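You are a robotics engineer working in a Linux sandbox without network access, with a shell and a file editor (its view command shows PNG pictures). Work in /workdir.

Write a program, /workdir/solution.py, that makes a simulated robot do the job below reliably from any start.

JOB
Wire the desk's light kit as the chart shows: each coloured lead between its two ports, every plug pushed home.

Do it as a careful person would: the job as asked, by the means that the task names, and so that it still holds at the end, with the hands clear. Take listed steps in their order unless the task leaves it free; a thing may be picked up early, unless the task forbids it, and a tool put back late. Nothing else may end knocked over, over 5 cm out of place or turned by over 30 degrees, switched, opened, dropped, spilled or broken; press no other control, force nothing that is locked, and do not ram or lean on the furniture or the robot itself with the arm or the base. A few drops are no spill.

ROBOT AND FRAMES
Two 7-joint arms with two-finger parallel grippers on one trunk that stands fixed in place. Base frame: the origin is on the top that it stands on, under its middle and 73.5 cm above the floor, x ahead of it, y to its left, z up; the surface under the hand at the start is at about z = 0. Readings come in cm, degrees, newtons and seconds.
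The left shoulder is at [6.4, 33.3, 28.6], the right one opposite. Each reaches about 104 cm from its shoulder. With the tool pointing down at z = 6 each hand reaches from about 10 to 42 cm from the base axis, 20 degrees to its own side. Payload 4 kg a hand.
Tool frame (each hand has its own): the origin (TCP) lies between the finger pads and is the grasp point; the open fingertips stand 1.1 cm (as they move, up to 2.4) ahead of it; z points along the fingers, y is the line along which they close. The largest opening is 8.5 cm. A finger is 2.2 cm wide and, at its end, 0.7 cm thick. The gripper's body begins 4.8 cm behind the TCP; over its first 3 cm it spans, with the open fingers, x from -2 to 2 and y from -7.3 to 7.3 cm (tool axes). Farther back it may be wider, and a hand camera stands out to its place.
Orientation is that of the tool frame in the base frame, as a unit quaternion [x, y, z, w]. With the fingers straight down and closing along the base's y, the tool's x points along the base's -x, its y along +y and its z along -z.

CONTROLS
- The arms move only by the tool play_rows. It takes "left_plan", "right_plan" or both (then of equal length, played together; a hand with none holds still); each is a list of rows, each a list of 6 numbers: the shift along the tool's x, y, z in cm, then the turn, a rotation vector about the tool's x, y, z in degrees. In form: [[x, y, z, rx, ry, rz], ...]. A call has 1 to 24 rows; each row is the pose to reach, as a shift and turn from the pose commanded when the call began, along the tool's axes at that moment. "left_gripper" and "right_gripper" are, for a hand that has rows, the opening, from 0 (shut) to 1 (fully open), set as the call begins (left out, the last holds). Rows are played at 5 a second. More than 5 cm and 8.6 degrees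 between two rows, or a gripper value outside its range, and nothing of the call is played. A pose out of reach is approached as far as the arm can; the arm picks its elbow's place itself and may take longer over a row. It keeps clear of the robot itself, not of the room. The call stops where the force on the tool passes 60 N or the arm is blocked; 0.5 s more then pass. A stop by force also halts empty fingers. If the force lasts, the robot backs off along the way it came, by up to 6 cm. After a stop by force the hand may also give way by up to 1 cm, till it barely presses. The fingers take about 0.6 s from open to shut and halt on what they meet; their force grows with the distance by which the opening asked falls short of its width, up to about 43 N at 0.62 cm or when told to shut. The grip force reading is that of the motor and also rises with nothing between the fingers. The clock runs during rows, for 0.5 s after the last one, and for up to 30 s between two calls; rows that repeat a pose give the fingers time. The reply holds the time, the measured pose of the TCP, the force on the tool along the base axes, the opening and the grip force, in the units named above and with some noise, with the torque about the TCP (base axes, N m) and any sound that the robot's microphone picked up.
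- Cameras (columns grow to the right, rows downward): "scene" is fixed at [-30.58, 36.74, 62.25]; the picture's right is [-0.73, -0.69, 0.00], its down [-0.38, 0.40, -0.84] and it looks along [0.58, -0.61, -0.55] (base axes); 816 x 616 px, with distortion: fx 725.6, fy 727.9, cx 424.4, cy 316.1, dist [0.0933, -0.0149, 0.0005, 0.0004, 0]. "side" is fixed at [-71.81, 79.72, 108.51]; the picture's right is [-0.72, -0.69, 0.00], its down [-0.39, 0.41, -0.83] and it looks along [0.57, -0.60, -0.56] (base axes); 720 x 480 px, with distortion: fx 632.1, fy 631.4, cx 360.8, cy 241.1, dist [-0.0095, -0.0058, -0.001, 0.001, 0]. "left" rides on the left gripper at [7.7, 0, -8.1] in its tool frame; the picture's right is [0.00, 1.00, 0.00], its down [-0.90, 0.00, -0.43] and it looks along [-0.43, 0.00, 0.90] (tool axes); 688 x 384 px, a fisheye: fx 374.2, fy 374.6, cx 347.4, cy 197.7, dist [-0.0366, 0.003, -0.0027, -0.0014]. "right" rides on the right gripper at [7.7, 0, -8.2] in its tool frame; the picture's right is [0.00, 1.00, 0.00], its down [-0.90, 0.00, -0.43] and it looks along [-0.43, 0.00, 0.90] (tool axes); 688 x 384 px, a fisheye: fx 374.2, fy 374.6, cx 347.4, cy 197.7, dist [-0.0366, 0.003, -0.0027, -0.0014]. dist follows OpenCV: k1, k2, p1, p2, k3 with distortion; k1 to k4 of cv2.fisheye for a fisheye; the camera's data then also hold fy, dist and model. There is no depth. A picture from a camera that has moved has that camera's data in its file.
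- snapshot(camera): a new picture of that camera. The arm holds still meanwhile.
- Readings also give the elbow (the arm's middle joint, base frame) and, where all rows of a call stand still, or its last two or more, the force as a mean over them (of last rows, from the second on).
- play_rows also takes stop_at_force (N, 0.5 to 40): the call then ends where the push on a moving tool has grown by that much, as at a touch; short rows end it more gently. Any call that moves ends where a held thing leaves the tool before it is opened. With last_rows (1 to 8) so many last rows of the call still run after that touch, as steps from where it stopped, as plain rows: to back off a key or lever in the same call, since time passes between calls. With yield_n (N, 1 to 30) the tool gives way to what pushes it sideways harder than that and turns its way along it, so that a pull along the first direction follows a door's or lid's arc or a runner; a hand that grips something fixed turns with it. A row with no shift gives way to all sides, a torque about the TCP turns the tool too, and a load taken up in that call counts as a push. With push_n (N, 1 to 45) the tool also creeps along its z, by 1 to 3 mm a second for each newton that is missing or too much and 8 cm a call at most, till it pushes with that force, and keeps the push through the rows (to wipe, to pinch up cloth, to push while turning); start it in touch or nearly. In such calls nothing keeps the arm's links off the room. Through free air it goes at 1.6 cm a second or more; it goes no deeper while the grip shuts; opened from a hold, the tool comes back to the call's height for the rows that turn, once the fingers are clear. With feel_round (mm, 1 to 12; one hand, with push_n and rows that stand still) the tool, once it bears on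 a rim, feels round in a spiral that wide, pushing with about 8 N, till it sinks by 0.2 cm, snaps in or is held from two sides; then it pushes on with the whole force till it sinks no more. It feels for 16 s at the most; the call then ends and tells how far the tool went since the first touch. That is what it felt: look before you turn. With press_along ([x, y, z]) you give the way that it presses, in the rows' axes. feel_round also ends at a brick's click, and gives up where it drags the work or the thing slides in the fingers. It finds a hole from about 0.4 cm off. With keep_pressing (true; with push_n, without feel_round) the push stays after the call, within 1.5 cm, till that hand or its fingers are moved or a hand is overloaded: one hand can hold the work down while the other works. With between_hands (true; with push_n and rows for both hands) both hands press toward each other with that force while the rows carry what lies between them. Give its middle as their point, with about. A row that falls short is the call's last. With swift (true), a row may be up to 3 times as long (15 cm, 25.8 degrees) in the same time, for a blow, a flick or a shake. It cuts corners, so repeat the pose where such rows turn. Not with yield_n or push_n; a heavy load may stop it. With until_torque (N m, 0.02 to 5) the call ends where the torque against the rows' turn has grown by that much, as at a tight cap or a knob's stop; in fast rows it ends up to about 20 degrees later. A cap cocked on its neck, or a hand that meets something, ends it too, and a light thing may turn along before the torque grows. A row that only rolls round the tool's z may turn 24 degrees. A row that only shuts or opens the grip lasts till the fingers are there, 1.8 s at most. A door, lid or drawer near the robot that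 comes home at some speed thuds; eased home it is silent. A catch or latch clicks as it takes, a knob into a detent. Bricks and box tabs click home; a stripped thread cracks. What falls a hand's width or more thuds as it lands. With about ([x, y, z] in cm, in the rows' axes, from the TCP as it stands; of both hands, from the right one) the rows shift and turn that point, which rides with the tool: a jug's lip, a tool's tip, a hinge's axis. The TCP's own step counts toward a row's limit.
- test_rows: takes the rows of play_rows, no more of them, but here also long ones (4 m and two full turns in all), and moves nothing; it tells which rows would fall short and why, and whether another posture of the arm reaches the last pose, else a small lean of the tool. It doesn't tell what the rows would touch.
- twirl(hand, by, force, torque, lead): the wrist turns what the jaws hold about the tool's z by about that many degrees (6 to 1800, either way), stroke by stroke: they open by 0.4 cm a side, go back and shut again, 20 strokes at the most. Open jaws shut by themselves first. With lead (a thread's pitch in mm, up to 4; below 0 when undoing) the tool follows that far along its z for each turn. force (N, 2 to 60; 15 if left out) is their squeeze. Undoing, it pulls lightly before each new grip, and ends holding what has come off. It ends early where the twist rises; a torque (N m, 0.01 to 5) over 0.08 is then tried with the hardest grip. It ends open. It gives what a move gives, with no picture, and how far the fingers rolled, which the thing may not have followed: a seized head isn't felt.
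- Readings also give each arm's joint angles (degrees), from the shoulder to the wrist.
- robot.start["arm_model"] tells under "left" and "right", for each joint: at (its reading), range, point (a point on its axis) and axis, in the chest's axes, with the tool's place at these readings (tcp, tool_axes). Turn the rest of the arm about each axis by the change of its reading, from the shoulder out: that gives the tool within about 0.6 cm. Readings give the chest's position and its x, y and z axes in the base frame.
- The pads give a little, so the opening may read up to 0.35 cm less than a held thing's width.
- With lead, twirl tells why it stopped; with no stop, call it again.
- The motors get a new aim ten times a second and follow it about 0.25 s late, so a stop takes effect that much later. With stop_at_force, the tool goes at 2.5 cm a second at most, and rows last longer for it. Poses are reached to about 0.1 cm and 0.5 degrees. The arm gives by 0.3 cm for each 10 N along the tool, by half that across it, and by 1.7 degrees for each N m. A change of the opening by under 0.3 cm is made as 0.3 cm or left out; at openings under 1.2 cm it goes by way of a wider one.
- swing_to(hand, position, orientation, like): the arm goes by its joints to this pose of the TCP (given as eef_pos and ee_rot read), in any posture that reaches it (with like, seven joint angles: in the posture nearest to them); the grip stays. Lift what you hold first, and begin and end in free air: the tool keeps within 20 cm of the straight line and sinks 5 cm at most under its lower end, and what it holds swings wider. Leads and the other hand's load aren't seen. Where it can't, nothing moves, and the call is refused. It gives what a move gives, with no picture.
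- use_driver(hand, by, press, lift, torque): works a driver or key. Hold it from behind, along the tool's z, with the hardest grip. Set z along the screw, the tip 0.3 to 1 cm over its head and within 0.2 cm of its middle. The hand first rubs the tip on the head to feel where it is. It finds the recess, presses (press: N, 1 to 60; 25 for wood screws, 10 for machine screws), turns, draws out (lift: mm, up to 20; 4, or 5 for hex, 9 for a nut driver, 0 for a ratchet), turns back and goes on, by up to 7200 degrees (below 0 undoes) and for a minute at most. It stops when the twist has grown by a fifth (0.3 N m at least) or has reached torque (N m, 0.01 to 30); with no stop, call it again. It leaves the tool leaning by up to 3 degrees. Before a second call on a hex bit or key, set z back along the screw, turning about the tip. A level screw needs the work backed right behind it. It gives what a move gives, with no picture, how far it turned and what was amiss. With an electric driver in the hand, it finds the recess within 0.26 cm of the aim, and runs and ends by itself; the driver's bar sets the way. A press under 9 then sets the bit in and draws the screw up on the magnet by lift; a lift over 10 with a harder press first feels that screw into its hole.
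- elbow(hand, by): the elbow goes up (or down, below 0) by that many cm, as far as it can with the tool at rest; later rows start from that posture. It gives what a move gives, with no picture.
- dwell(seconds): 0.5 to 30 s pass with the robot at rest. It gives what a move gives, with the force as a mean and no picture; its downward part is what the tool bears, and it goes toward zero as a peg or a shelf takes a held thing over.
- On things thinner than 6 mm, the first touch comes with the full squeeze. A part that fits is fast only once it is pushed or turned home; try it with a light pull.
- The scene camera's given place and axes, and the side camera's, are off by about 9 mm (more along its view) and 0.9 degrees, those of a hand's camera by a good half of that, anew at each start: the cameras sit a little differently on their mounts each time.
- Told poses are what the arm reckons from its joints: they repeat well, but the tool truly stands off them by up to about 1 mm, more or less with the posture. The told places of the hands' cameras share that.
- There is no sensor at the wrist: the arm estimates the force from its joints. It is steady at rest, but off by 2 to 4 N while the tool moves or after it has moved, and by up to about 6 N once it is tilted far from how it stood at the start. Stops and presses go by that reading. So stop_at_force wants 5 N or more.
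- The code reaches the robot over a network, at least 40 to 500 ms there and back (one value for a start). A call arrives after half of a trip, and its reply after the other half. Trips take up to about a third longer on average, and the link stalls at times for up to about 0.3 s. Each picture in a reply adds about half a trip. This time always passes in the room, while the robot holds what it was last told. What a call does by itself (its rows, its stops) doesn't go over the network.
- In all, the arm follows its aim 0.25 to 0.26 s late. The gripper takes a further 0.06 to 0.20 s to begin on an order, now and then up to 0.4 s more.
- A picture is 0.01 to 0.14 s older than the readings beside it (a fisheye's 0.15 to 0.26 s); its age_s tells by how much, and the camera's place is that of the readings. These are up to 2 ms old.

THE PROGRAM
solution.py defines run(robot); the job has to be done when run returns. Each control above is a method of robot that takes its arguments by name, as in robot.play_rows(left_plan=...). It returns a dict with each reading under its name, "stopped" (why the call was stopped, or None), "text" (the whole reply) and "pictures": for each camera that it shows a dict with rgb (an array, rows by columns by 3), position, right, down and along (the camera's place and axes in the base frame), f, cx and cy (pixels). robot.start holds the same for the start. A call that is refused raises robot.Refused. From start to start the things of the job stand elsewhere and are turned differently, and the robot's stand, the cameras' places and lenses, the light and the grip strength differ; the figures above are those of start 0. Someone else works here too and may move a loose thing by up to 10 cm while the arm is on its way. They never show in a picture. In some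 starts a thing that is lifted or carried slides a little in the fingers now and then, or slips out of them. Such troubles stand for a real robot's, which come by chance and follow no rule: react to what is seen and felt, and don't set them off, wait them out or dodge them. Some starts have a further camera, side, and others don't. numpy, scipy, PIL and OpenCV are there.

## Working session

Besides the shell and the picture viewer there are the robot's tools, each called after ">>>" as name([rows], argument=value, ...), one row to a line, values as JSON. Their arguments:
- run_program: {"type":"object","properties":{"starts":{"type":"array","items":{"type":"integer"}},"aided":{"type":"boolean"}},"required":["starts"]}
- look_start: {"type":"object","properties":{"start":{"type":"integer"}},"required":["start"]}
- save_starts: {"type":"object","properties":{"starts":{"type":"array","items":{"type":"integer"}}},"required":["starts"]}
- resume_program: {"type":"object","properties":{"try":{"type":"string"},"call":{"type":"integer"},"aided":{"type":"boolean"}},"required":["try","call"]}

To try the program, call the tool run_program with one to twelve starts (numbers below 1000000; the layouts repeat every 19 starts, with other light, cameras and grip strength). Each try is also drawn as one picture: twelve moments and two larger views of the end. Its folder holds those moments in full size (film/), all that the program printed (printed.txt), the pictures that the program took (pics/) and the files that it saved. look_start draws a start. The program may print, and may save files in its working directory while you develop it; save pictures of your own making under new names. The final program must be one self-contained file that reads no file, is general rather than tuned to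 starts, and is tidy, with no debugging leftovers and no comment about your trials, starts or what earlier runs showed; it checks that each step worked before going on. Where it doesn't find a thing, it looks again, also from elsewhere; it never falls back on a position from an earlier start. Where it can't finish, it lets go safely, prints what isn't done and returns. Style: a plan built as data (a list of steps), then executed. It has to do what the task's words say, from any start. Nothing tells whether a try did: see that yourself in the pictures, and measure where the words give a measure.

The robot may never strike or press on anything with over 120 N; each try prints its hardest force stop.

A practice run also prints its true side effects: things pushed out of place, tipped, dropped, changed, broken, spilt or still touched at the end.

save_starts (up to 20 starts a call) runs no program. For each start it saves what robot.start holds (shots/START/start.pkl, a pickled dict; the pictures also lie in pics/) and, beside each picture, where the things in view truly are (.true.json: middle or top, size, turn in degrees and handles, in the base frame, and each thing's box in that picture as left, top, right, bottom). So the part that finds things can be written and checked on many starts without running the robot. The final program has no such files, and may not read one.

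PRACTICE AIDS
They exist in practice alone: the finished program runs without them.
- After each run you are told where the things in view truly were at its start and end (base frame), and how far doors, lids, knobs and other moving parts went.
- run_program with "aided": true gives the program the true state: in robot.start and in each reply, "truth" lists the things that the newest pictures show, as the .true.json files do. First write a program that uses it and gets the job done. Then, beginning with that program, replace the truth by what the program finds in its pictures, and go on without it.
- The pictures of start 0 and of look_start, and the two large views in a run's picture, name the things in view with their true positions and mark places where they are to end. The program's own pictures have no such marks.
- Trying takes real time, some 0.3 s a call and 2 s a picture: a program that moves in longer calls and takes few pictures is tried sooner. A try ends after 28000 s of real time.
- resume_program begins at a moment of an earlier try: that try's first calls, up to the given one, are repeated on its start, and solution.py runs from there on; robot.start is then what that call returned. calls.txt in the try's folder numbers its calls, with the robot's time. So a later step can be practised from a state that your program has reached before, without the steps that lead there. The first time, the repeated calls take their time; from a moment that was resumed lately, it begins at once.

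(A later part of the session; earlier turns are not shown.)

View /workdir/v/a.png

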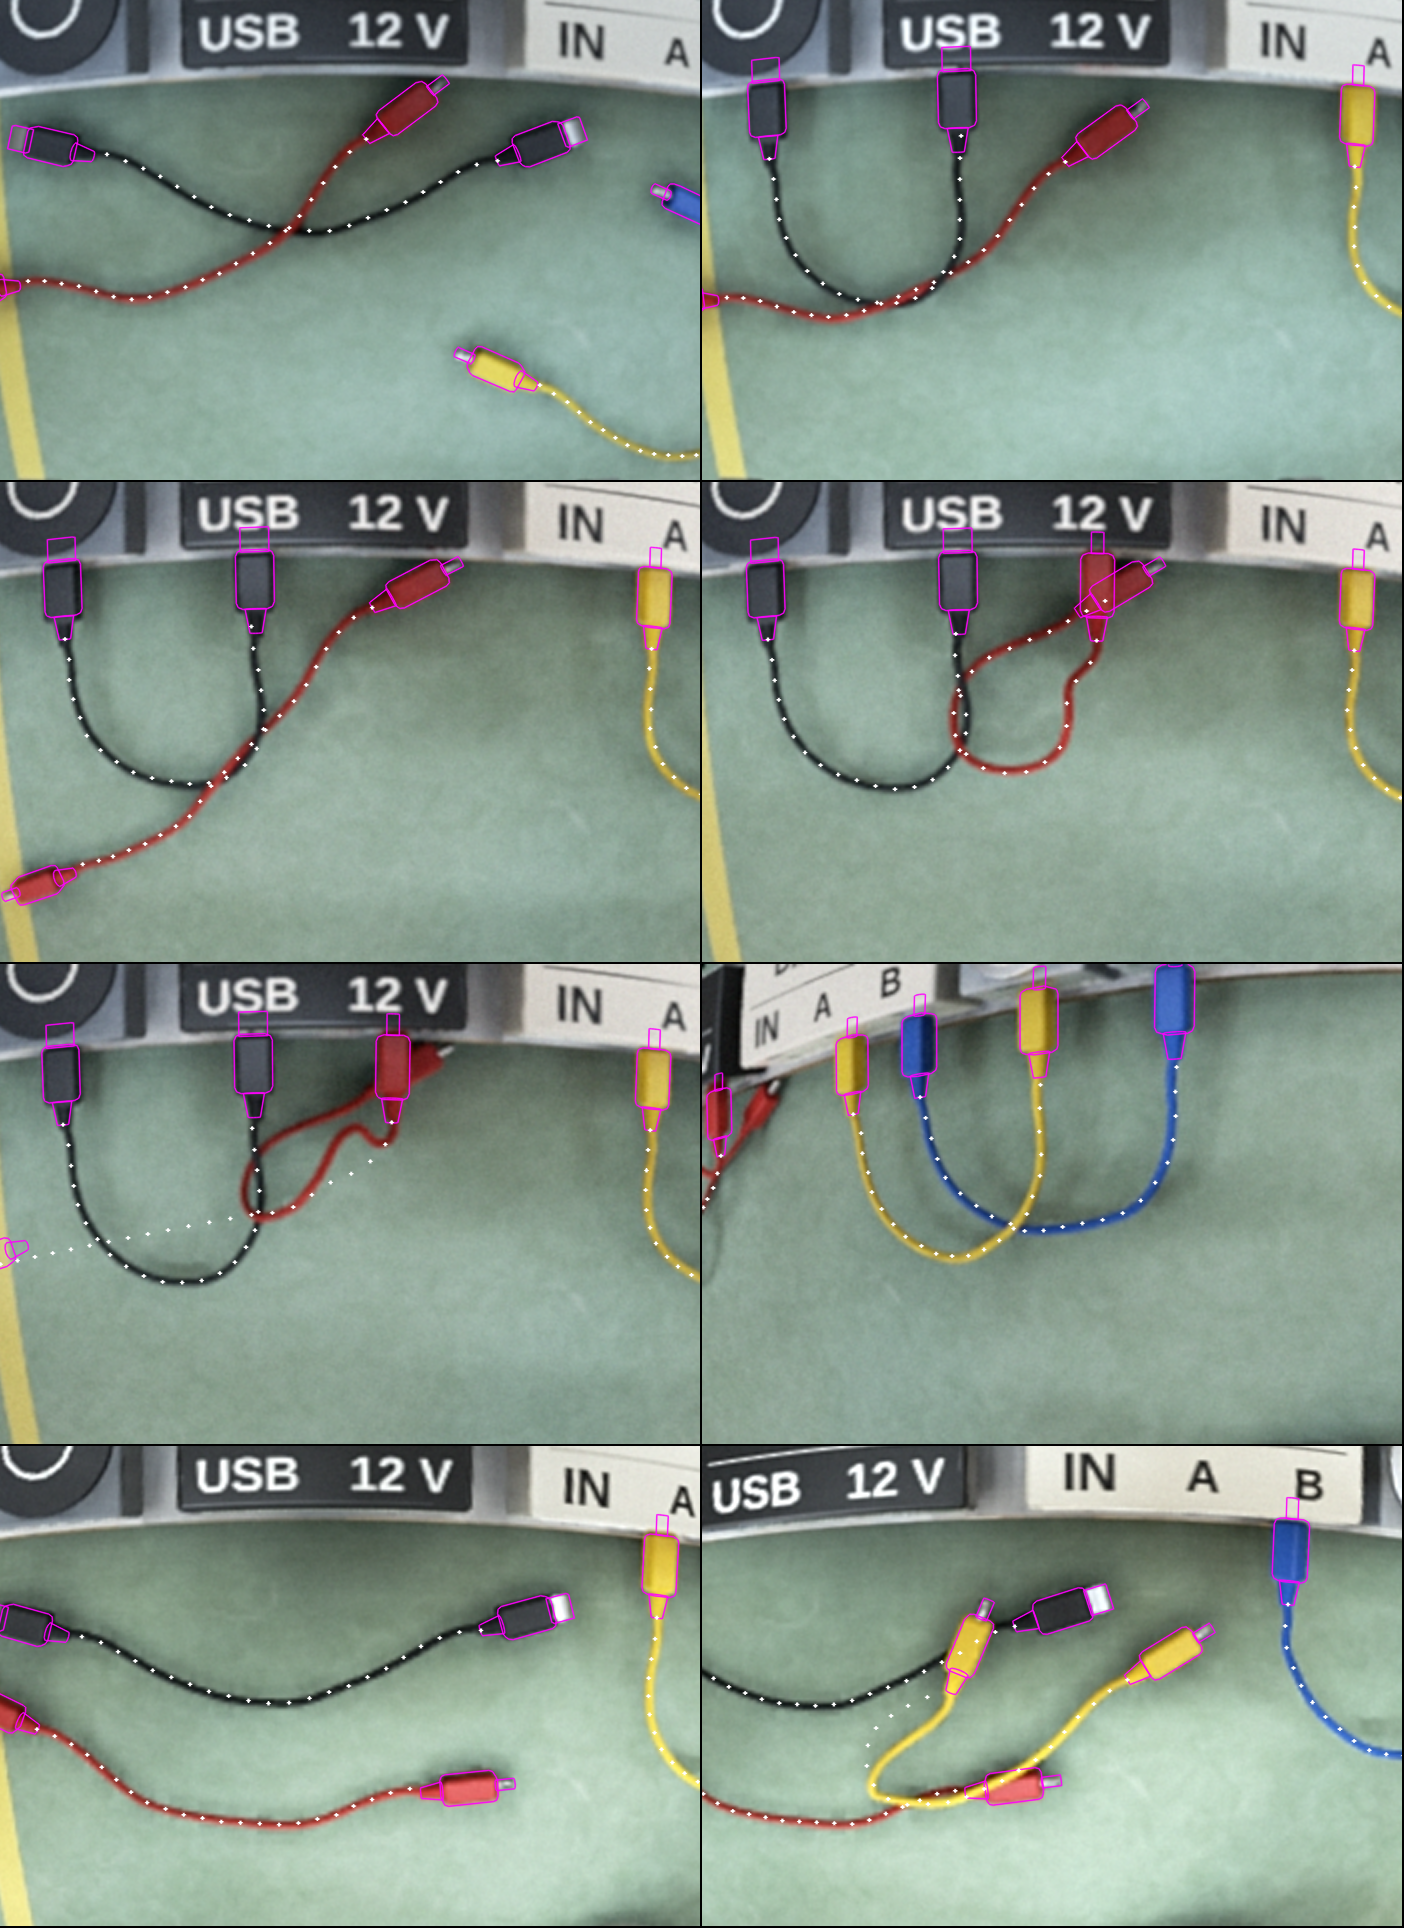

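```bash
cd /workdir && wc -l src/*.py && cat src/a_head.py src/b_arm.py
```

```text
   27 src/a_head.py
  238 src/b_arm.py
  111 src/c_view.py
  112 src/e_board.py
  266 src/f_leads.py
  446 src/g_plan.py
  283 src/h_job.py
   22 src/y_dev.py
 1505 total
from collections import Counter
from dataclasses import dataclass, field, replace
from functools import cache, cached_property
from itertools import product

import numpy as np
import cv2
from scipy import ndimage
from scipy.optimize import least_squares
from scipy.spatial.transform import Rotation as Rot

UP = np.array([0.0, 0.0, 1.0])


def unit(v):
    v = np.asarray(v, float)
    return v / np.maximum(np.linalg.norm(v, axis=-1, keepdims=True), 1e-9)


def turn(yaw=0.0, pitch=0.0, roll=0.0):
    """Frame whose x points along yaw, nose raised by pitch, rolled about that x (degrees)."""
    return Rot.from_euler("ZYX", [yaw, -pitch, roll], degrees=True).as_matrix()


def tool_down(yaw=0.0, lean=0.0, roll=0.0):
    """Tool axes with the fingers down, the camera facing along yaw, the tips leaning forward."""
    return turn(yaw, 0, roll) @ turn(0, lean) @ np.diag([-1.0, 1.0, -1.0])


# ---------------------------------------------------------------- the arms

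HOVER = 9.0  # how far back from a grasp the hand stops to look

# Balls (x, y, z, radius) that wrap the hand and wrist, in the tool frame, and the mast, in the base frame.
HAND_BALLS = np.array([[0, 0, -1, 1.7], [0, 4.2, -6, 2.2], [0, -4.2, -6, 2.2], [0, 0, -10.5, 4.0],
                       [7.9, 0, -9.0, 2.4], [-6.5, 0, -11, 2.2], [6, 2.4, -17, 2.8], [6, -2.4, -17, 2.8],
                       [0, 0, -17, 4.0], [0, 0, -24, 4.0], [0, 0, -31, 4.8]])
MAST_BALLS = np.array([[0, 0, 3, 4.8], [0, 0, 7.5, 4.5], [4, 0, 10, 3.3], [-5, 0, 10, 4]]
                      + [[(12 - z) * 0.18, 0, z, 2.4] for z in range(15, 80, 5)] + [[-12, 0, 88, 9]])


def gaps(a, b):
    """Smallest gap between two batches of balls."""
    d = np.linalg.norm(a[..., :, None, :3] - b[..., None, :, :3], axis=-1)
    return (d - a[..., :, None, 3] - b[..., None, :, 3]).min((-1, -2))


def hand_balls(p, R):
    """The balls round the hand for a batch of tool poses."""
    centres = p[:, None] + HAND_BALLS[:, :3] @ R.transpose(0, 2, 1)
    return with_radius(centres, HAND_BALLS[:, 3])


def with_radius(points, radius):
    return np.concatenate([points, np.broadcast_to(radius, points.shape[:-1])[..., None]], -1)


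class Chain:
    """Kinematics of one arm, for batches of joint angles in degrees."""

    def __init__(self, start, side):
        model = start["arm_model"][side]
        origin, axes = np.array(start["chest position"]), np.array(start["chest axes"]).T
        self.at = np.array(model["at"])
        self.low, self.high = np.array(model["range"]).T
        self.points = np.array(model["point"]) @ axes.T + origin
        self.axes = unit(np.array(model["axis"]) @ axes.T)
        self.tcp = axes @ model["tcp"] + origin
        self.tool = axes @ np.array(model["tool_axes"]).T
        self.wrist = np.linalg.norm(self.tcp - self.points[5])
        self.skew = np.array([np.cross(np.eye(3), a) for a in self.axes])
        self.skew2 = self.skew @ self.skew

    def forward(self, q):
        angle = np.radians(q - self.at)[:, :, None, None]
        steps = np.eye(3) + np.sin(angle) * self.skew + (1 - np.cos(angle)) * self.skew2
        R, shift = np.tile(np.eye(3), (len(q), 1, 1)), 0.0
        points, axes = np.empty((2, len(q), 7, 3))
        for i in range(7):
            points[:, i], axes[:, i] = R @ self.points[i] + shift, R @ self.axes[i]
            R = R @ steps[:, i]
            shift = points[:, i] - R @ self.points[i]
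        return R @ self.tcp + shift, R @ self.tool, points, axes

    def solve(self, q, p, R, rounds):
        """Damped least squares towards the poses; joints near their ends are eased away from them."""
        for k in range(rounds + 1):
            here, facing, points, axes = self.forward(q)
            twist = Rot.from_matrix(R @ facing.transpose(0, 2, 1)).as_rotvec()
            error = np.c_[p - here, 20 * twist]
            if k == rounds:
                return q, np.linalg.norm(error, axis=1)
            Jt = np.concatenate([np.cross(axes, here[:, None] - points), 20 * axes], 2)
            J = Jt.transpose(0, 2, 1)
            ease = np.maximum(0, self.low + 20 - q) - np.maximum(0, q - self.high + 20)
            ease = np.radians(ease) * [0.4, 0.4, 0.4, 0, 0.4, 0.4, 0.4] * (k < rounds - 2)
            rest = error[..., None] - J @ ease[..., None]
            step = (Jt @ np.linalg.solve(J @ Jt + 0.5 * np.eye(6), rest))[..., 0] + ease
            step /= np.maximum(1, np.abs(step).max(1) / 0.4)[:, None]
            q = np.clip(q + np.degrees(step), self.low, self.high)

    def balls(self, q):
        """Balls round the hand, the forearm and the upper arm with its column."""
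        p, R, points, _ = self.forward(q)

        def line(i, j, ts):
            return points[:, None, i] + np.array(ts)[:, None] * (points[:, None, j] - points[:, None, i])

        forearm = with_radius(line(3, 5, [0.2, 0.4, 0.6, 0.8]), 4.4)
        upper = with_radius(line(1, 3, np.linspace(0, 1, 7)), [6, 5.5, 5, 4.5, 5, 5.5, 6])
        column = with_radius(line(0, 1, [-1, -0.5, 0, 0.5]), 4.8)
        return hand_balls(p, R), forearm, upper, column

    def strain(self, q, others):
        """How awkward the postures are (0 is easy, 100 and more impossible) among the other balls."""
        hand, forearm, upper, column = self.balls(q)
        room = np.minimum(gaps(np.concatenate([hand, forearm, upper], 1), others),
                          gaps(hand, np.concatenate([upper[:, :4], column], 1)))
        spare = np.minimum(q - self.low, self.high - q) * [1, 1, 1, 3, 1, 1, 1]
        elbow = upper[:, -1, 2]
        return (np.maximum(0, 1 - spare / 25) ** 2).sum(1) * 12 + np.maximum(0, 4 - room) ** 2 * 0.8 \
            + np.maximum(0, 62 - elbow) ** 2 * 0.01 + np.maximum(0, 10 - q[:, 5]) * 0.1 \
            + 100 * ((room < 0.3) | (elbow < 32) | (spare.min(1) < 1.5))

    def seeds(self, p):
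        """Elbow-up guesses for a tool near p: the elbow to either side, the wrist rolled either way."""
        bearing = np.degrees(np.arctan2(p[1] - self.points[0, 1], p[0] - self.points[0, 0]))
        sense = np.sign(self.axes[0, 2])
        return np.array([[sense * (bearing + side), 25, -sense * side * 1.2, 100, 0, 60, roll]
                         for side in (-60, -25, 25, 60) for roll in (-100, 0, 100)], float)

    def postures(self, paths, others, now):
        """For paths of poses: the easiest joint angles to start each with, coming from now, and the strain on its way."""
        p, R = (np.array([[pose[part] for pose in path] for path in paths]) for part in (0, 1))
        q = np.array([np.vstack([self.seeds(start), now]) for start in p[:, 0]])
        count = q.shape[1]
        p, R, q = np.repeat(p, count, 0), np.repeat(R, count, 0), q.reshape(-1, 7)
        strains = []
        for k in range(p.shape[1]):
            q, miss = self.solve(q, p[:, k], R[:, k], 10 if k else 30)
            first = first if k else q
            strains.append(self.strain(q, others) + 100 * (miss > 0.1))
        strain = (np.max(strains, 0) + np.mean(strains, 0) + 0.015 * abs(first - now).max(1)).reshape(-1, count)
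        return first.reshape(-1, count, 7)[np.arange(len(paths)), strain.argmin(1)], strain.min(1)


class Hand:
    """One arm of the robot: keeps its last readings and the pose that it was told to hold."""

    def __init__(self, robot, side):
        self.robot, self.side, self.chain = robot, side, Chain(robot.start, side)
        self.outward = 1 if side == "left" else -1
        self.mount, self.mat_colours, self.board, self.clicked = np.zeros(6), np.zeros((0, 3)), None, False
        self.note(robot.start)
        self.aim = self.pose
        self.base = self.chain.points[0] * [1, 1, 0]
        self.rest = self.base + [20, 22 * self.outward, 36], tool_down(180)
        self.rest_joints = self.chain.postures([[self.rest]], MAST_BALLS, self.joints)[0][0]
        self.rest_balls = np.vstack([balls[0] for balls in self.chain.balls(self.rest_joints[None])]) + [0, 0, 0, 1.2]
        self.obstacles = MAST_BALLS

    def note(self, reply):
        read = {k[len(self.side) + 1:]: v for k, v in reply.items() if k.startswith(self.side + "_")}
        self.pose = np.array(read["eef_pos"], float), Rot.from_quat(read["ee_rot"]).as_matrix()
        self.joints = np.array(read["joint angles"], float)
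        self.width, self.force = read["width"], np.array(read["ft_force"], float)
        self.clicked = self.clicked or "snap" in str(reply.get("heard"))
        self.reply = reply

    def ease(self, p, R):
        """A quick test of a batch of poses: how many centimetres they are from being out of reach or in the way."""
        span = np.linalg.norm(p - R[..., 2] * self.chain.wrist - self.chain.points[1], axis=-1)
        return np.minimum.reduce([span - 25.2, 72.8 - span, gaps(hand_balls(p, R), self.obstacles) - 0.3])

    def ease_from_above(self, p, R):
        """The same for grasps, with the poses from which the hand looks at them."""
        return np.minimum(self.ease(p, R), self.ease(p - HOVER * R[:, :, 2], R))

    def look(self):
        reply = self.robot.snapshot(camera=self.side)
        dump(self, reply)
        view = View(reply["pictures"][self.side], self.pose, self.width, self.mount, self.mat_colours)
        self.mat_colours = view.mat_colours
        return view

    def row(self, p, R):
        at, facing = self.aim
        return np.r_[facing.T @ (p - at), Rot.from_matrix(facing.T @ R).as_rotvec(degrees=True)].tolist()

    def play(self, poses, grip=None, **options):
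        """Plays up to 24 poses as rows. True if nothing stopped them."""
        options[self.side + "_plan"] = [self.row(*pose) for pose in poses]
        if grip is not None:
            options[self.side + "_gripper"] = float(np.clip(grip / 8.5, 0, 1))
        self.note(self.robot.play_rows(**options))
        log('      play', self.side, len(poses), grip, poses[-1][0], self.pose[0], 'F', self.reply[self.side + '_ft_force'], 'w', self.width, self.reply.get('heard'), (self.reply['stopped'] or '')[:150], self.reply['clock'])
        whole = not self.reply["stopped"] and "out of reach" not in self.reply["text"]
        self.aim = poses[-1] if whole else self.pose
        return whole

    def move(self, *corners, step=4.0, settle=1, grip=None, **options):
        """Goes in straight lines through the corner poses. True if it arrived."""
        poses = spread([self.aim, *corners], step, 8.0)
        poses += poses[-1:] * settle
        return all(self.play(poses[i:i + 24], grip, **options) for i in range(0, len(poses), 24))

    def grip(self, opening):
        self.play([self.aim] * 3, opening)

    def raised(self, p, height):
        """A point that is lower than the height, lifted to it and drawn in so that it stays in reach."""
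        inward = (self.base + [24, 0, 0] - p) * max(0.0, 1 - 57 / np.linalg.norm((p - self.base)[:2]))
        return p if p[2] > height - 0.5 else np.r_[(p + inward)[:2], height]

    def glide(self, p):
        """Goes straight to a point without turning, if the arm can. True if it arrived."""
        pose = p, self.aim[1]
        return np.allclose(p, self.aim[0]) or (self.can_follow(pose) and self.move(pose))

    def can_follow(self, *corners):
        poses = spread([self.aim, *corners], 60.0, 60.0)
        answer = self.robot.test_rows(**{self.side + "_plan": [self.row(*pose) for pose in poses]})
        log('      test', answer['text'][:300]) if "fall short" in answer["text"] else 0
        return "fall short" not in answer["text"]

    def swing_is_clear(self, start, end):
        """Whether the hand stays over the things on the desk, and before its charts, between two postures."""
        x, _, z, radius = self.chain.balls(np.linspace(start, end, 25))[0].reshape(-1, 4).T
        return np.all(z - radius > np.where(x + radius > (self.board.x + 10.5 if self.board else 38), 29, 9.5))

    def travel(self, p, R, like=None):
        """Goes through free air to a pose, in an easy posture or the one given. True if it arrived."""
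        if like is None:
            (like,), (strain,) = self.chain.postures([[(p, R)]], self.obstacles, self.joints)
            if strain >= 100:
                return False
        for height in (0, 22, 30, 38):
            ends = np.array([self.raised(self.aim[0], height), self.raised(p, height)])
            q, miss = self.chain.solve(np.array([self.joints, like]), ends, np.array([self.aim[1], R]), 12)
            if miss.max() < 0.3 and self.swing_is_clear(*q) and self.glide(ends[0]) and self.swing(ends[1], R, q[1]):
                return self.glide(p)
        return self.can_follow((p, R)) and self.move((p, R))

    def swing(self, p, R, like):
        try:
            self.note(self.robot.swing_to(hand=self.side, position=p.tolist(), like=like.tolist(),
                                          orientation=Rot.from_matrix(R).as_quat().tolist()))
        except self.robot.Refused as refusal:
            log('      refused', refusal)
            return False
        log('      swing', self.side, p, self.pose[0] - p, like.round(), self.joints.round(), self.reply['stopped'], self.reply['clock'])
        arrived = np.linalg.norm(self.pose[0] - p) < 0.5
        self.aim = (p, R) if arrived else self.pose
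        return arrived


def spread(corners, step, angle):
    """Poses along straight lines through the corners, at most step cm and angle degrees apart."""
    poses = []
    for (p0, R0), (p1, R1) in zip(corners, corners[1:]):
        twist = Rot.from_matrix(R0.T @ R1).as_rotvec(degrees=True)
        n = int(max(np.linalg.norm(np.subtract(p1, p0)) / step, np.linalg.norm(twist) / angle)) + 1
        poses += [(p0 + np.subtract(p1, p0) * t, R0 @ Rot.from_rotvec(twist * t, degrees=True).as_matrix())
                  for t in np.arange(1, n + 1) / n]
    return poses
```

```bash
cd /workdir && cat src/c_view.py src/e_board.py
```

```text
# ---------------------------------------------------------------- pictures

CAMERA_PLACE, CAMERA_AXES = [7.7, 0, -8.15], np.array([[0, 1, 0], [-0.9, 0, -0.43], [-0.43, 0, 0.9]]).T


def fingertip(width):
    """How far the fingertips stand ahead of the TCP at this opening."""
    return np.sqrt(5.75 ** 2 - (width / 2 - 0.57) ** 2) - 3.32


def finger_boxes(width):
    """Low and high corners of boxes round the finger on the tool's +y side, from its pad to the gripper's body."""
    side, tip = width / 2, fingertip(width)
    return np.array([[[-1.1, side, tip - 3.8], [1.1, side + 0.8, tip]],
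                     [[-0.8, side + 0.7, tip - 4.6], [0.8, side + 1.5, tip - 0.9]],
                     [[-1.95, side + 0.1, -7.5], [1.95, side + 1.4, tip - 3.85]],
                     [[-1.35, side + 0.1, -7.5], [1.35, side + 3.2, tip - 4.5]],
                     [[-1.35, 1.0, -7.5], [1.35, side * 0.6 + 4.6, tip - 5.6]],
                     [[-2.0, 1.0, -12.0], [2.0, 7.3, -4.8]]])


def corners(low, high):
    return np.array([[x, y, z] for x in (low[0], high[0]) for y in (low[1], high[1]) for z in (low[2], high[2])])


def fill(image, pixels, value):
    """Paints the convex hull of the pixel positions."""
    hull = cv2.convexHull(np.clip(np.round(pixels * 16), -1e5, 1e5).astype(np.int32))
    cv2.fillConvexPoly(image, hull, value, shift=4)


class View:
    """A hand camera's picture, with the tool's pose, the camera's mount error and the colours that it saw on the mat."""

    def __init__(self, picture, tool, width, mount, mat_colours):
        self.picture, self.tool, self.width = picture, tool, width
        self.rgb = picture["rgb"].astype(np.float32)
        told = np.array([picture["right"], picture["down"], picture["along"]], float).T
        self.told = np.array(picture["position"], float), Rot.from_matrix(told).as_matrix()
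        self.focal = np.array([picture["f"], picture["fy"]])
        self.middle = np.array([picture["cx"], picture["cy"]])
        self.remount(mount)
        mat = grid(np.zeros(3), [1, 0, 0], np.arange(12, 26), [0, 1, 0], np.arange(-40, 10))
        self.mat_colours = np.vstack([mat_colours, self.at(self.rgb, mat)[self.at(self.open_sight, mat) > 0.99]])

    def remount(self, mount):
        p, R = self.told
        self.p, self.R = p + R @ mount[:3], R @ Rot.from_rotvec(mount[3:], degrees=True).as_matrix()

    def stretch(self, angle):
        return np.polyval([*self.picture["dist"][::-1], 1.0], angle * angle)

    def pixels(self, points):
        q = (np.asarray(points, float) - self.p) @ self.R
        r = np.maximum(np.hypot(q[..., 0], q[..., 1]), 1e-9)
        angle = np.minimum(np.arctan2(r, q[..., 2]), 1.3)
        return self.middle + self.focal * q[..., :2] * (angle * self.stretch(angle) / r)[..., None]

    def at(self, image, points, outside=0.0):
        """Values of an image of this picture's size at a 2-d array of points in the room."""
        return cv2.remap(image, self.pixels(points).astype(np.float32), None, cv2.INTER_LINEAR,
                         borderMode=cv2.BORDER_CONSTANT, borderValue=(outside,) * 3)

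    @cached_property
    def open_sight(self):
        """1 where the gripper does not hide the room."""
        image = np.ones(self.rgb.shape[:2], np.float32)
        for low, high in finger_boxes(self.width):
            for mirror in ([1, 1, 1], [1, -1, 1]):
                points = corners(np.maximum(low, [-9, 0, -7]), high) * mirror
                fill(image, self.pixels(self.tool[0] + points @ self.tool[1].T), 0.0)
        return cv2.erode(image, np.ones((3, 3)))

    @cached_property
    def shades(self):
        """For each pixel, how much it looks like each kind of plastic, judged against the green mat."""
        rgb = cv2.GaussianBlur(self.rgb, (0, 0), 0.6)
        rgb = rgb / np.median(self.mat_colours, 0)
        mat = (rgb.max(2) < 1.07 * rgb.min(2)) & (rgb.min(2) > 0.4)
        r, g, b = (rgb / (np.median(rgb[mat], 0) if mat.any() else 1)).astype(np.float32).transpose(2, 0, 1)
        found = {"red": (r - g) / (r + g + 0.16) / 0.3,
                 "yellow": np.minimum((g - b) / (g + b + 0.16) / 0.2, (r - b) / (r + b + 0.16) / 0.26),
                 "blue": np.minimum((b - r) / (b + r + 0.16) / 0.28, (b - g) / (b + g + 0.16) / 0.2)}
        found = {name: np.clip(image * 1.7 - 0.7, 0, 1) for name, image in found.items()}
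        found["yellow"] *= 1 - found["red"]
        found["coloured"] = np.maximum.reduce(list(found.values()))
        plain = 1 - cv2.dilate(found["coloured"], np.ones((3, 3)))
        around = cv2.morphologyEx(cv2.GaussianBlur(np.minimum(g, 1.1), (0, 0), 2), cv2.MORPH_CLOSE, np.ones((41, 41)))
        found["dark"] = np.clip((0.82 - np.maximum.reduce([r, g, b]) / (around + 0.01)) / 0.3, 0, 1) * plain
        grey = cv2.GaussianBlur(((r + b) / 2 - g) / (g + 0.03), (0, 0), 0.8)
        found["black"] = np.clip(grey / 0.07 - 0.15, 0, 1) * plain
        return found


def grid(origin, row_axis, rows, column_axis, columns):
    """Points of a plane: origin + rows along one axis + columns along another."""
    return origin + np.multiply.outer(rows, row_axis)[:, None] + np.multiply.outer(columns, column_axis)[None]


def peak(score):
    """Row, column (between cells) and height of the highest point of a score map."""
    i, j = np.unravel_index(np.argmax(score), score.shape)
    if not (0 < i < score.shape[0] - 1 and 0 < j < score.shape[1] - 1):
        return float(i), float(j), -1.0

    def vertex(a, b, c):
        return 0.5 * (a - c) / min(a - 2 * b + c, -1e-9)

    return i + vertex(*score[i - 1:i + 2, j]), j + vertex(*score[i, j - 1:j + 2]), float(score[i, j])


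# ---------------------------------------------------------------- the kit's board

# Each port's place along the board (to the left of DIMMER A) and how it looks.
PORTS = {"PAD": (27.0, "slot"), "POWER USB": (18.25, "framed slot"), "POWER 12 V": (12.25, "ring"),
         "DIMMER IN": (4.5, "hole"), "DIMMER A": (0.0, "hole"), "DIMMER B": (-4.5, "hole"),
         "SPOT": (-11.0, "hole"), "STRIP": (-17.15, "hole")}
PORT_HEIGHT = 3.7


@dataclass
class Board:
    """The board's frame: the origin on the table under DIMMER A, x into the ports, y to the left."""
    x: float
    y: float
    yaw: float

    @cached_property
    def axes(self):
        return turn(self.yaw)

    def world(self, points):
        return np.asarray(points, float) @ self.axes.T + [self.x, self.y, 0]

    def local(self, points):
        return (np.asarray(points, float) - [self.x, self.y, 0]) @ self.axes

    def port(self, name):
        return self.world([0, PORTS[name][0], PORT_HEIGHT])


@cache
def port_template(look, cell, blur):
    half = 1.05 if "slot" in look else 0.7
    z, y = np.meshgrid(*[np.arange(-round(h / cell), round(h / cell) + 1) * cell for h in (0.62, half)],
                       indexing="ij")
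    outside = np.maximum(abs(y) - 0.66, abs(z) - 0.3) if "slot" in look else np.hypot(y, z) - 0.34
    shade = np.exp(-((outside - 0.06) / 0.06) ** 2) if look in ("ring", "framed slot") \
        else np.clip(outside / cell + 0.5, 0, 1)
    return cv2.GaussianBlur(shade.astype(np.float32), (0, 0), blur / cell)


def port_scores(view, look, centre, along, reach, cell):
    """How well a port of this look matches at each cell within reach (up, along) of a point on the port faces."""
    template = port_template(look, cell, round(0.0022 * np.linalg.norm(centre - view.p) + 0.01, 2))
    rows, columns = [np.arange(-n, n + 1) * cell for n in np.array(template.shape) // 2 + np.round(np.divide(reach, cell))]
    patch = view.at(view.rgb.mean(2), grid(centre, UP, rows, along, columns))
    return np.nan_to_num(cv2.matchTemplate(patch, template, cv2.TM_CCOEFF_NORMED), posinf=0, neginf=0)


def find_board(view):
    """The board's rough frame, from the row of ports that matches best anywhere in front of the robot."""
    cell, best = 0.08, (0.45, None)
    for x in np.arange(view.p[0] + 6, view.p[0] + 26, 0.5):
        centre = np.array([x, view.p[1], PORT_HEIGHT])
        scores = {look: cv2.dilate(port_scores(view, look, centre, [0, 1, 0], (1.8, 56), cell), np.ones((7, 9)))
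                  for look in {look for _, look in PORTS.values()}}
        total = np.mean([np.roll(scores[look], -round(y / cell), 1) for y, look in PORTS.values()], 0)
        i, j = np.unravel_index(np.argmax(total), total.shape)
        if total[i, j] > best[0]:
            best = total[i, j], centre + cell * np.array([0, j - total.shape[1] // 2, i - total.shape[0] // 2])
    log('find_board', best)
    return None if best[1] is None else Board(best[1][0], best[1][1], 0.0)


def sight_ports(view, board, reach):
    """The ports that are seen within reach of where they should be: places on the board, and pixels."""
    cell, places, pixels = 0.04, [], []
    for name, (y, look) in PORTS.items():
        scores = port_scores(view, look, board.port(name), board.axes[:, 1], (reach, reach), cell)
        i, j, score = peak(scores)
        seen = board.world(np.array([0, y, PORT_HEIGHT]) + cell * np.array([0, j - len(scores) // 2, i - len(scores) // 2]))
        if score > 0.7 and view.at(view.open_sight, seen[None, None]) > 0.99:
            places.append([0, y, PORT_HEIGHT])
            pixels.append(view.pixels(seen))
    return np.reshape(places, (-1, 3)), np.reshape(pixels, (-1, 2))


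def adjust(views, owners, board):
    """Fits the ports in the views, which were taken by hand 0 or 1 as owners tells.

    Unknown are the board's frame, each camera's mount error, and how far each arm stands off its told poses, on the
    whole and at each view. Gives for each hand the mount error and the board's frame, or None if it fits badly.
    """
    likely = np.r_[10, 10, 5, np.tile([0.45] * 6 + [0.06] * 2, 2), [0.03] * 3 * len(views)]

    def fitted(x, k):
        own = x[3 + 8 * k:11 + 8 * k]
        return own[:6], Board(board.x + x[0] + own[6], board.y + x[1] + own[7], board.yaw + x[2])

    def misses(x):
        for view, k, shift, (places, pixels) in zip(views, owners, x[19:].reshape(-1, 3), sightings):
            mount, frame = fitted(x, k)
            view.remount(mount)
            yield view.pixels(frame.world(places) + shift) - pixels

    def softened(x):
        miss = np.vstack(list(misses(x))).ravel() / 0.5
        return np.r_[miss / (1 + (miss / 2) ** 2) ** 0.25, x / likely]

    x = np.zeros(len(likely))
    for reach in (2.0, 1.0, 0.4):
        sightings = []
        for view, k in zip(views, owners):
            view.remount(fitted(x, k)[0])
            sightings.append(sight_ports(view, fitted(x, k)[1], reach))
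        x = least_squares(softened, x, x_scale=likely, ftol=1e-4).x
    off = [np.linalg.norm(miss, axis=1) for miss in misses(x)]
    good = [[(miss < 1.2).sum() for miss, owner in zip(off, owners) if owner == k] for k in (0, 1)]
    log('adjust', good, [len(o) for o in off], np.median(np.concatenate(off)), *[(fitted(x, k)[0], np.array([*vars(fitted(x, k)[1]).values()])) for k in (0, 1)], abs(x[19:]).max())
    return [fitted(x, k) if sum(good[k]) >= 12 and np.count_nonzero(good[k]) >= 3 else None for k in (0, 1)]
```

```bash
cd /workdir && cat src/f_leads.py
```

```text
# ---------------------------------------------------------------- plugs and cords

CORD_LENGTH = 21
SEATED = 1.48  # from a port's face to the middle of a plug that is home
TIP = 2.4  # from a plug's middle to the end of its metal tip, and to the end of its boot


def half_body(colour):
    return np.array([1.3, 0.85, 0.6] if colour == "black" else [1.4, 0.7, 0.7])


@cache
def plug_parts(colour):
    """Corner points of a plug's body, boot and metal tip, and of the room in which its cord may leave."""
    def ring(x, radius):
        return [[x, radius * np.cos(a), radius * np.sin(a)] for a in np.arange(12) * np.pi / 6]

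    if colour == "black":
        low, high, tip = [-1.33, -0.8, -0.6], [1.28, 0.8, 0.6], corners([1.2, -0.6, -0.22], [2.27, 0.6, 0.22])
    else:
        low, high, tip = [-1.37, -0.7, -0.68], [1.46, 0.7, 0.68], np.array(ring(1.46, 0.27) + ring(TIP, 0.27))
    core = corners(np.add(low, 0.28), np.subtract(high, 0.28))
    rounding = unit(np.indices((3, 3, 3)).reshape(3, -1).T - 1)
    return ((core[:, None] + 0.28 * rounding).reshape(-1, 3), np.array(ring(-1.35, 0.46) + ring(-TIP, 0.27)),
            tip, np.array(ring(-2.3, 0.5) + ring(-4.0, 1.2)))


@dataclass(eq=False)
class Plug:
    """A plug's middle and axes (x towards its tip), the port that it sits in, if any, and whether it is home there."""
    colour: str
    centre: np.ndarray
    axes: np.ndarray
    port: str = None
    quality: float = 1.0
    home: bool = False

    @property
    def yaw(self):
        return np.degrees(np.arctan2(self.axes[1, 0], self.axes[0, 0]))

    def world(self, points):
        return self.centre + np.asarray(points, float) @ self.axes.T

    def moved(self, change):
        """The plug shifted along and turned about (degrees) its own axes."""
        return replace(self, centre=self.world(change[:3]),
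                       axes=self.axes @ Rot.from_rotvec(change[3:], degrees=True).as_matrix())


@dataclass
class Lead:
    """A lead's two plugs (none if it was not found) and its cord, as points from the first one's boot on."""
    colour: str
    plugs: list = field(default_factory=list)
    cord: np.ndarray = field(default_factory=lambda: np.zeros((0, 3)))


def evidence(view, board, shade, points):
    """How much the points look like the shade, and how much that counts: not where other things cover them."""
    seen = view.at(view.shades[shade], points)
    weight = view.at(view.open_sight, points) * np.clip(1 - view.at(view.shades["coloured"], points) + seen, 0, 1)
    eye, ray = board.local(view.p), (points - view.p) @ board.axes
    for height, edge in ((0, -0.7), (1.8, -0.7), (6.1, -0.1)):
        crossing = eye + ray * (height - eye[2]) / np.minimum(ray[..., 2:], -1e-3)
        weight *= (crossing[..., 0] < edge) | (abs(crossing[..., 1] - 3) > 30)
    return seen, weight


class Patch:
    """A view's surroundings of a plug, on a plane that is square to the line of sight."""
    CELL, CELLS, FINER = 0.06, 132, 3

    def __init__(self, view, board, plug):
        self.eye, self.range = view.p, np.linalg.norm(plug.centre - view.p)
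        along = unit(plug.centre - view.p)
        right = unit(np.cross(view.R[:, 1], along))
        self.axes = np.array([right, np.cross(along, right), along]).T
        ticks = (np.arange(self.CELLS) - (self.CELLS - 1) / 2) * self.CELL
        points = grid(plug.centre, self.axes[:, 1], ticks, right, ticks)
        self.seen, self.weight = evidence(view, board, plug.colour, points)
        self.dark = view.at(view.shades["dark"], points)

    def draw(self, plug, parts):
        size = self.CELLS * self.FINER
        image = np.zeros((size, size), np.float32)
        for part in parts:
            q = (plug.world(plug_parts(plug.colour)[part]) - self.eye) @ self.axes
            fill(image, q[:, :2] / q[:, 2:] * self.range * self.FINER / self.CELL + (size - 1) / 2, 1.0)
        image = cv2.resize(image, (self.CELLS,) * 2, interpolation=cv2.INTER_AREA)
        return cv2.GaussianBlur(image, (0, 0), 0.7 + self.range / 60)

    def outline(self, plug):
        """Where the plug's colour should show: a USB tip looks black too, a pin hides what is behind it."""
        if plug.colour == "black":
            return self.draw(plug, (0, 1, 2))
        pin_shows = (self.eye - plug.centre) @ plug.axes[:, 0] > 1.5
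        return self.draw(plug, (0, 1)) * (1 - self.draw(plug, (2,)) if pin_shows else 1)

    def focus(self, plug):
        """The weights, narrowed to the plug and a rim round it."""
        return self.weight * cv2.dilate(self.outline(plug), np.ones((19, 19))) * (1 - self.draw(plug, (3,)))


def fit_plug(views, board, plug, freedom, rounds=8):
    """Moves the plug till its outline fits the views; freedom is the likely error of each of its six coordinates."""
    patches = [patch for patch in (Patch(view, board, plug) for view in views) if patch.focus(plug).sum() > 200]
    if not patches:
        return replace(plug, quality=0.0)
    free, change = np.flatnonzero(freedom), np.zeros(6)
    steps, stiffness = np.diag([0.06, 0.06, 0.08, 3, 3, 3])[free], np.diag(4.0 / np.array(freedom)[free] ** 2)
    for _ in range(rounds):
        normal, pull = stiffness.copy(), -stiffness @ change[free]
        for patch in patches:
            weight = patch.focus(plug.moved(change)).ravel() * min(1.0, (20 / patch.range) ** 2)
            miss = (patch.seen - patch.outline(plug.moved(change))).ravel()
            slopes = np.array([(patch.outline(plug.moved(change + step)) - patch.outline(plug.moved(change - step))).ravel()
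                               for step in steps]) / (2 * steps.sum(1))[:, None]
            normal += slopes * weight @ slopes.T
            pull += slopes * weight @ miss
        step = np.linalg.solve(normal, pull)
        change[free] += 1.5 * step
        if np.all(abs(step) < 0.15 * steps.sum(1)):
            break
    plug = plug.moved(change)
    wrong = area = dark = body = shown = 0.0
    for patch in patches:
        weight, outline = patch.focus(plug), patch.outline(plug)
        wrong, area = wrong + (weight * (patch.seen - outline) ** 2).sum(), area + (weight * outline).sum()
        weight = weight * patch.draw(plug, (0,))
        dark, body = dark + (weight * patch.dark).sum(), body + weight.sum()
        shown = max(shown, (patch.weight * outline).sum() / (outline.sum() + 1))
    quality = (1 - wrong / (area + 1)) * min(1.0, 0.4 + shown)
    return replace(plug, quality=quality * (min(1.0, 4 * dark / (body + 1)) if plug.colour == "black" else 1))


def tilted(views, board, plug):
    """The loose plug with one end raised, if the views agree that it lies so, as it does where its cord rests on something."""
    fit = fit_plug(views, board, plug, [0.4, 0.4, 0.5, 0, 15, 8], 14)
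    pitch = np.degrees(np.arcsin(fit.axes[2, 0]))
    log('    tilt', round(pitch, 1), fit.centre - plug.centre, round(fit.quality, 2))
    if abs(pitch) < 5 or fit.quality < 0.8:
        return plug
    pitch -= np.sign(pitch) * max(0.0, 5 - (abs(pitch) - 5) / 3)
    return replace(plug, centre=plug.centre + UP * 1.1 * abs(np.sin(np.radians(pitch))), axes=turn(plug.yaw, pitch))


@cache
def plug_template(colour, yaw, cell):
    """Weights that add up what a plug covers, seen from above, and take off a rim round it."""
    ticks = np.arange(-round(3.3 / cell), round(3.3 / cell) + 1) * cell
    x, y, _ = (grid(np.zeros(3), [1, 0, 0], ticks, [0, 1, 0], ticks) @ turn(yaw)).transpose(2, 0, 1)
    outside = np.minimum(np.maximum(abs(x) - 1.3, abs(y) - half_body(colour)[1]), np.maximum(abs(x + 1.8) - 0.6, abs(y) - 0.33))
    if colour == "black":
        outside = np.minimum(outside, np.maximum(abs(x - 1.8) - 0.6, abs(y) - 0.6))
    inside, rim = outside < -0.03, (outside > 0.35) & (outside < 0.8) & (x > -TIP)
    return (inside / inside.sum() - rim / rim.sum()).astype(np.float32) / 2


def spot_plugs(views, board, colour, low, high, count):
    """Likely places of loose plugs between two corners of the table, the likeliest first."""
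    cell, yaws = 0.15, range(-180, 180, 15)
    points = grid(0.8 * UP, [1, 0, 0], np.arange(low[0], high[0], cell), [0, 1, 0], np.arange(low[1], high[1], cell))
    seen, weight = np.array([evidence(view, board, colour, points) for view in views]).transpose(1, 0, 2, 3)
    weight *= np.array([(np.linalg.norm(points - view.p, axis=2) / 40) ** -3 for view in views]) * 10
    signed = ((2 * seen - 1) * weight).sum(0) / (weight.sum(0) + 0.2)
    scores = np.array([cv2.filter2D(signed, -1, plug_template(colour, yaw, cell)) for yaw in yaws])
    found = []
    while len(found) < count and scores.max() > 0.45:
        k, i, j = np.unravel_index(np.argmax(scores), scores.shape)
        found.append(Plug(colour, points[i, j] * [1, 1, 0] + UP * half_body(colour)[2], turn(yaws[k]), quality=scores[k, i, j]))
        blank = np.arange(k - 7, k + 8) % len(yaws) if colour == "black" else slice(None)
        scores[blank, max(i - 13, 0):i + 14, max(j - 13, 0):j + 14] = 0
    return found


def trace_cord(views, board, plug, far_plug=None):
    """Follows the cord from the plug's boot in steps of 1 cm. Gives its points and how plainly it was seen."""
    shade = "dark" if plug.colour == "black" else plug.colour
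    bends, rises = [a.ravel() for a in np.meshgrid(np.radians(np.arange(-24, 25, 8)), [-0.4, -0.2, 0, 0.2, 0.4])]
    paths, heading = plug.world([[[-TIP, 0, 0]]]), np.radians([plug.yaw + 180])
    gain = plain = np.zeros(1)
    for left in range(CORD_LENGTH - 1, -1, -1):
        parent = np.repeat(np.arange(len(paths)), len(bends))
        bend, rise = np.tile(bends, len(paths)), np.tile(rises, len(paths))
        heading, start = heading[parent] + bend, paths[parent, -1]
        end = start + np.c_[np.cos(heading), np.sin(heading), rise]
        end[:, 2] = np.maximum(end[:, 2], 0.22)
        probes = np.stack([(start + end) / 2, end], 1)
        seen, weight = np.array([evidence(view, board, shade, probes) for view in views]).transpose(1, 0, 2, 3)
        look = (((seen * weight).sum(0) + 0.1) / (weight.sum(0) + 0.2)).mean(1)
        plain = plain[parent] + look
        gain = gain[parent] + look - 1.2 * bend ** 2 - 0.3 * abs(rise) * (end[:, 2] > 0.22) - 0.02 * end[:, 2]
        rank = gain.copy()
        if far_plug is not None:
            rank -= 1.5 * np.maximum(0, np.linalg.norm(end - far_plug.world([-TIP, 0, 0]), axis=1) - left - 0.7)
        order = np.argsort(-rank)
        _, first = np.unique(np.round(np.c_[end * 4, heading * 5][order]) @ [1e9, 1e6, 1e3, 1], return_index=True)
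        keep = order[np.sort(first)[:150]]
        paths = np.concatenate([paths[parent[keep]], end[keep, None]], 1)
        heading, gain, plain = heading[keep], gain[keep], plain[keep]
    return paths[0], plain[0] / CORD_LENGTH


def cord_offset(view, board, colour, point, across):
    """How far the cord lies to the side of a point. None if it is not close by."""
    offsets = np.arange(-1.2, 1.21, 0.05)
    points = grid(point, across, offsets, unit(np.cross(across, UP)), np.linspace(-0.8, 0.8, 9))
    seen, weight = evidence(view, board, "dark" if colour == "black" else colour, points)
    profile = ndimage.gaussian_filter1d((seen * weight).sum(1) / (weight.sum(1) + 1), 3)
    k = np.argmax(profile - 0.15 * abs(offsets))
    return offsets[k] if profile[k] > 0.35 and abs(offsets[k]) < 0.9 else None


def seated_plug(board, colour, port):
    return Plug(colour, board.port(port) - SEATED * board.axes[:, 0], board.axes, port)


def find_lead(views, board, colour, seated):
    """Looks for the lead's loose plugs and its cord; seated lists its plugs that sit in their ports."""
    rated = []
    if len(seated) < 2:
        for guess in spot_plugs(views, board, colour, (-1, board.y - 48), (board.x + 3, board.y + 50), 8):
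            if all(np.linalg.norm((guess.centre - plug.centre)[:2]) > 1.5 for plug in seated):
                plug = fit_plug(views, board, guess, [1, 1, 0, 0, 0, 20], 5)
                plain = trace_cord(views, board, plug)[1] if plug.quality > 0.72 else 0
                log('   cand', colour, plug.centre, round(plug.yaw), np.array([guess.quality, plug.quality, plain]))
                if plain > 0.5:
                    rated.append((plug.quality + plain / 2, plug))
    plugs = seated + [plug for rating, plug in sorted(rated, key=lambda pair: -pair[0]) if rating > 1.17]
    if not plugs:
        return Lead(colour)
    for second in plugs[1:]:
        if 1.3 < np.linalg.norm(second.centre - plugs[0].centre) < CORD_LENGTH + 2 * TIP + 2:
            cord, plain = trace_cord(views, board, plugs[0], second)
            if second.port or (plain > 0.55 and np.linalg.norm(cord[-1] - second.world([-TIP, 0, 0])) < 3):
                return Lead(colour, [plugs[0], second], cord)
    cord = trace_cord(views, board, plugs[0])[0]
    heading = unit((cord[-1] - cord[-3]) * [1, 1, 0])
    centre = (cord[-1] + (TIP + 0.5) * heading) * [1, 1, 0] + UP * half_body(colour)[2]
    guess = Plug(colour, centre, turn(np.degrees(np.arctan2(heading[1], heading[0]))))
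    return Lead(colour, [plugs[0], fit_plug(views, board, guess, [0.7, 0.4, 0, 0, 0, 10])], cord)


def lies_under(views, lead, other):
    """Whether the other lead covers this one's cord somewhere."""
    mine, theirs = (resample(np.vstack([x.plugs[0].centre, x.cord, x.plugs[1].centre]), 0.15) for x in (lead, other))
    apart = np.linalg.norm(mine[:, None, :2] - theirs[None, :, :2], axis=2)
    i, j = np.unravel_index(np.argmin(apart), apart.shape)
    if apart[i, j] > 0.25 or abs(mine[i, 2] - theirs[j, 2]) > 1:
        return apart[i, j] <= 0.25 and mine[i, 2] < theirs[j, 2]

    def gap(colour, line, k):
        shade = "dark" if colour == "black" else colour
        return sum((1 - view.at(view.shades[shade], line[None, max(k - 6, 0):k + 7])).mean() for view in views)

    return gap(lead.colour, mine, i) > gap(other.colour, theirs, j)


def resample(line, step):
    """Points at even steps along a line of points."""
    length = np.r_[0, np.cumsum(np.linalg.norm(np.diff(line, axis=0), axis=1))]
    at = np.linspace(0, length[-1], int(length[-1] / step) + 2)
    return np.stack([np.interp(at, length, column) for column in line.T], 1)
```

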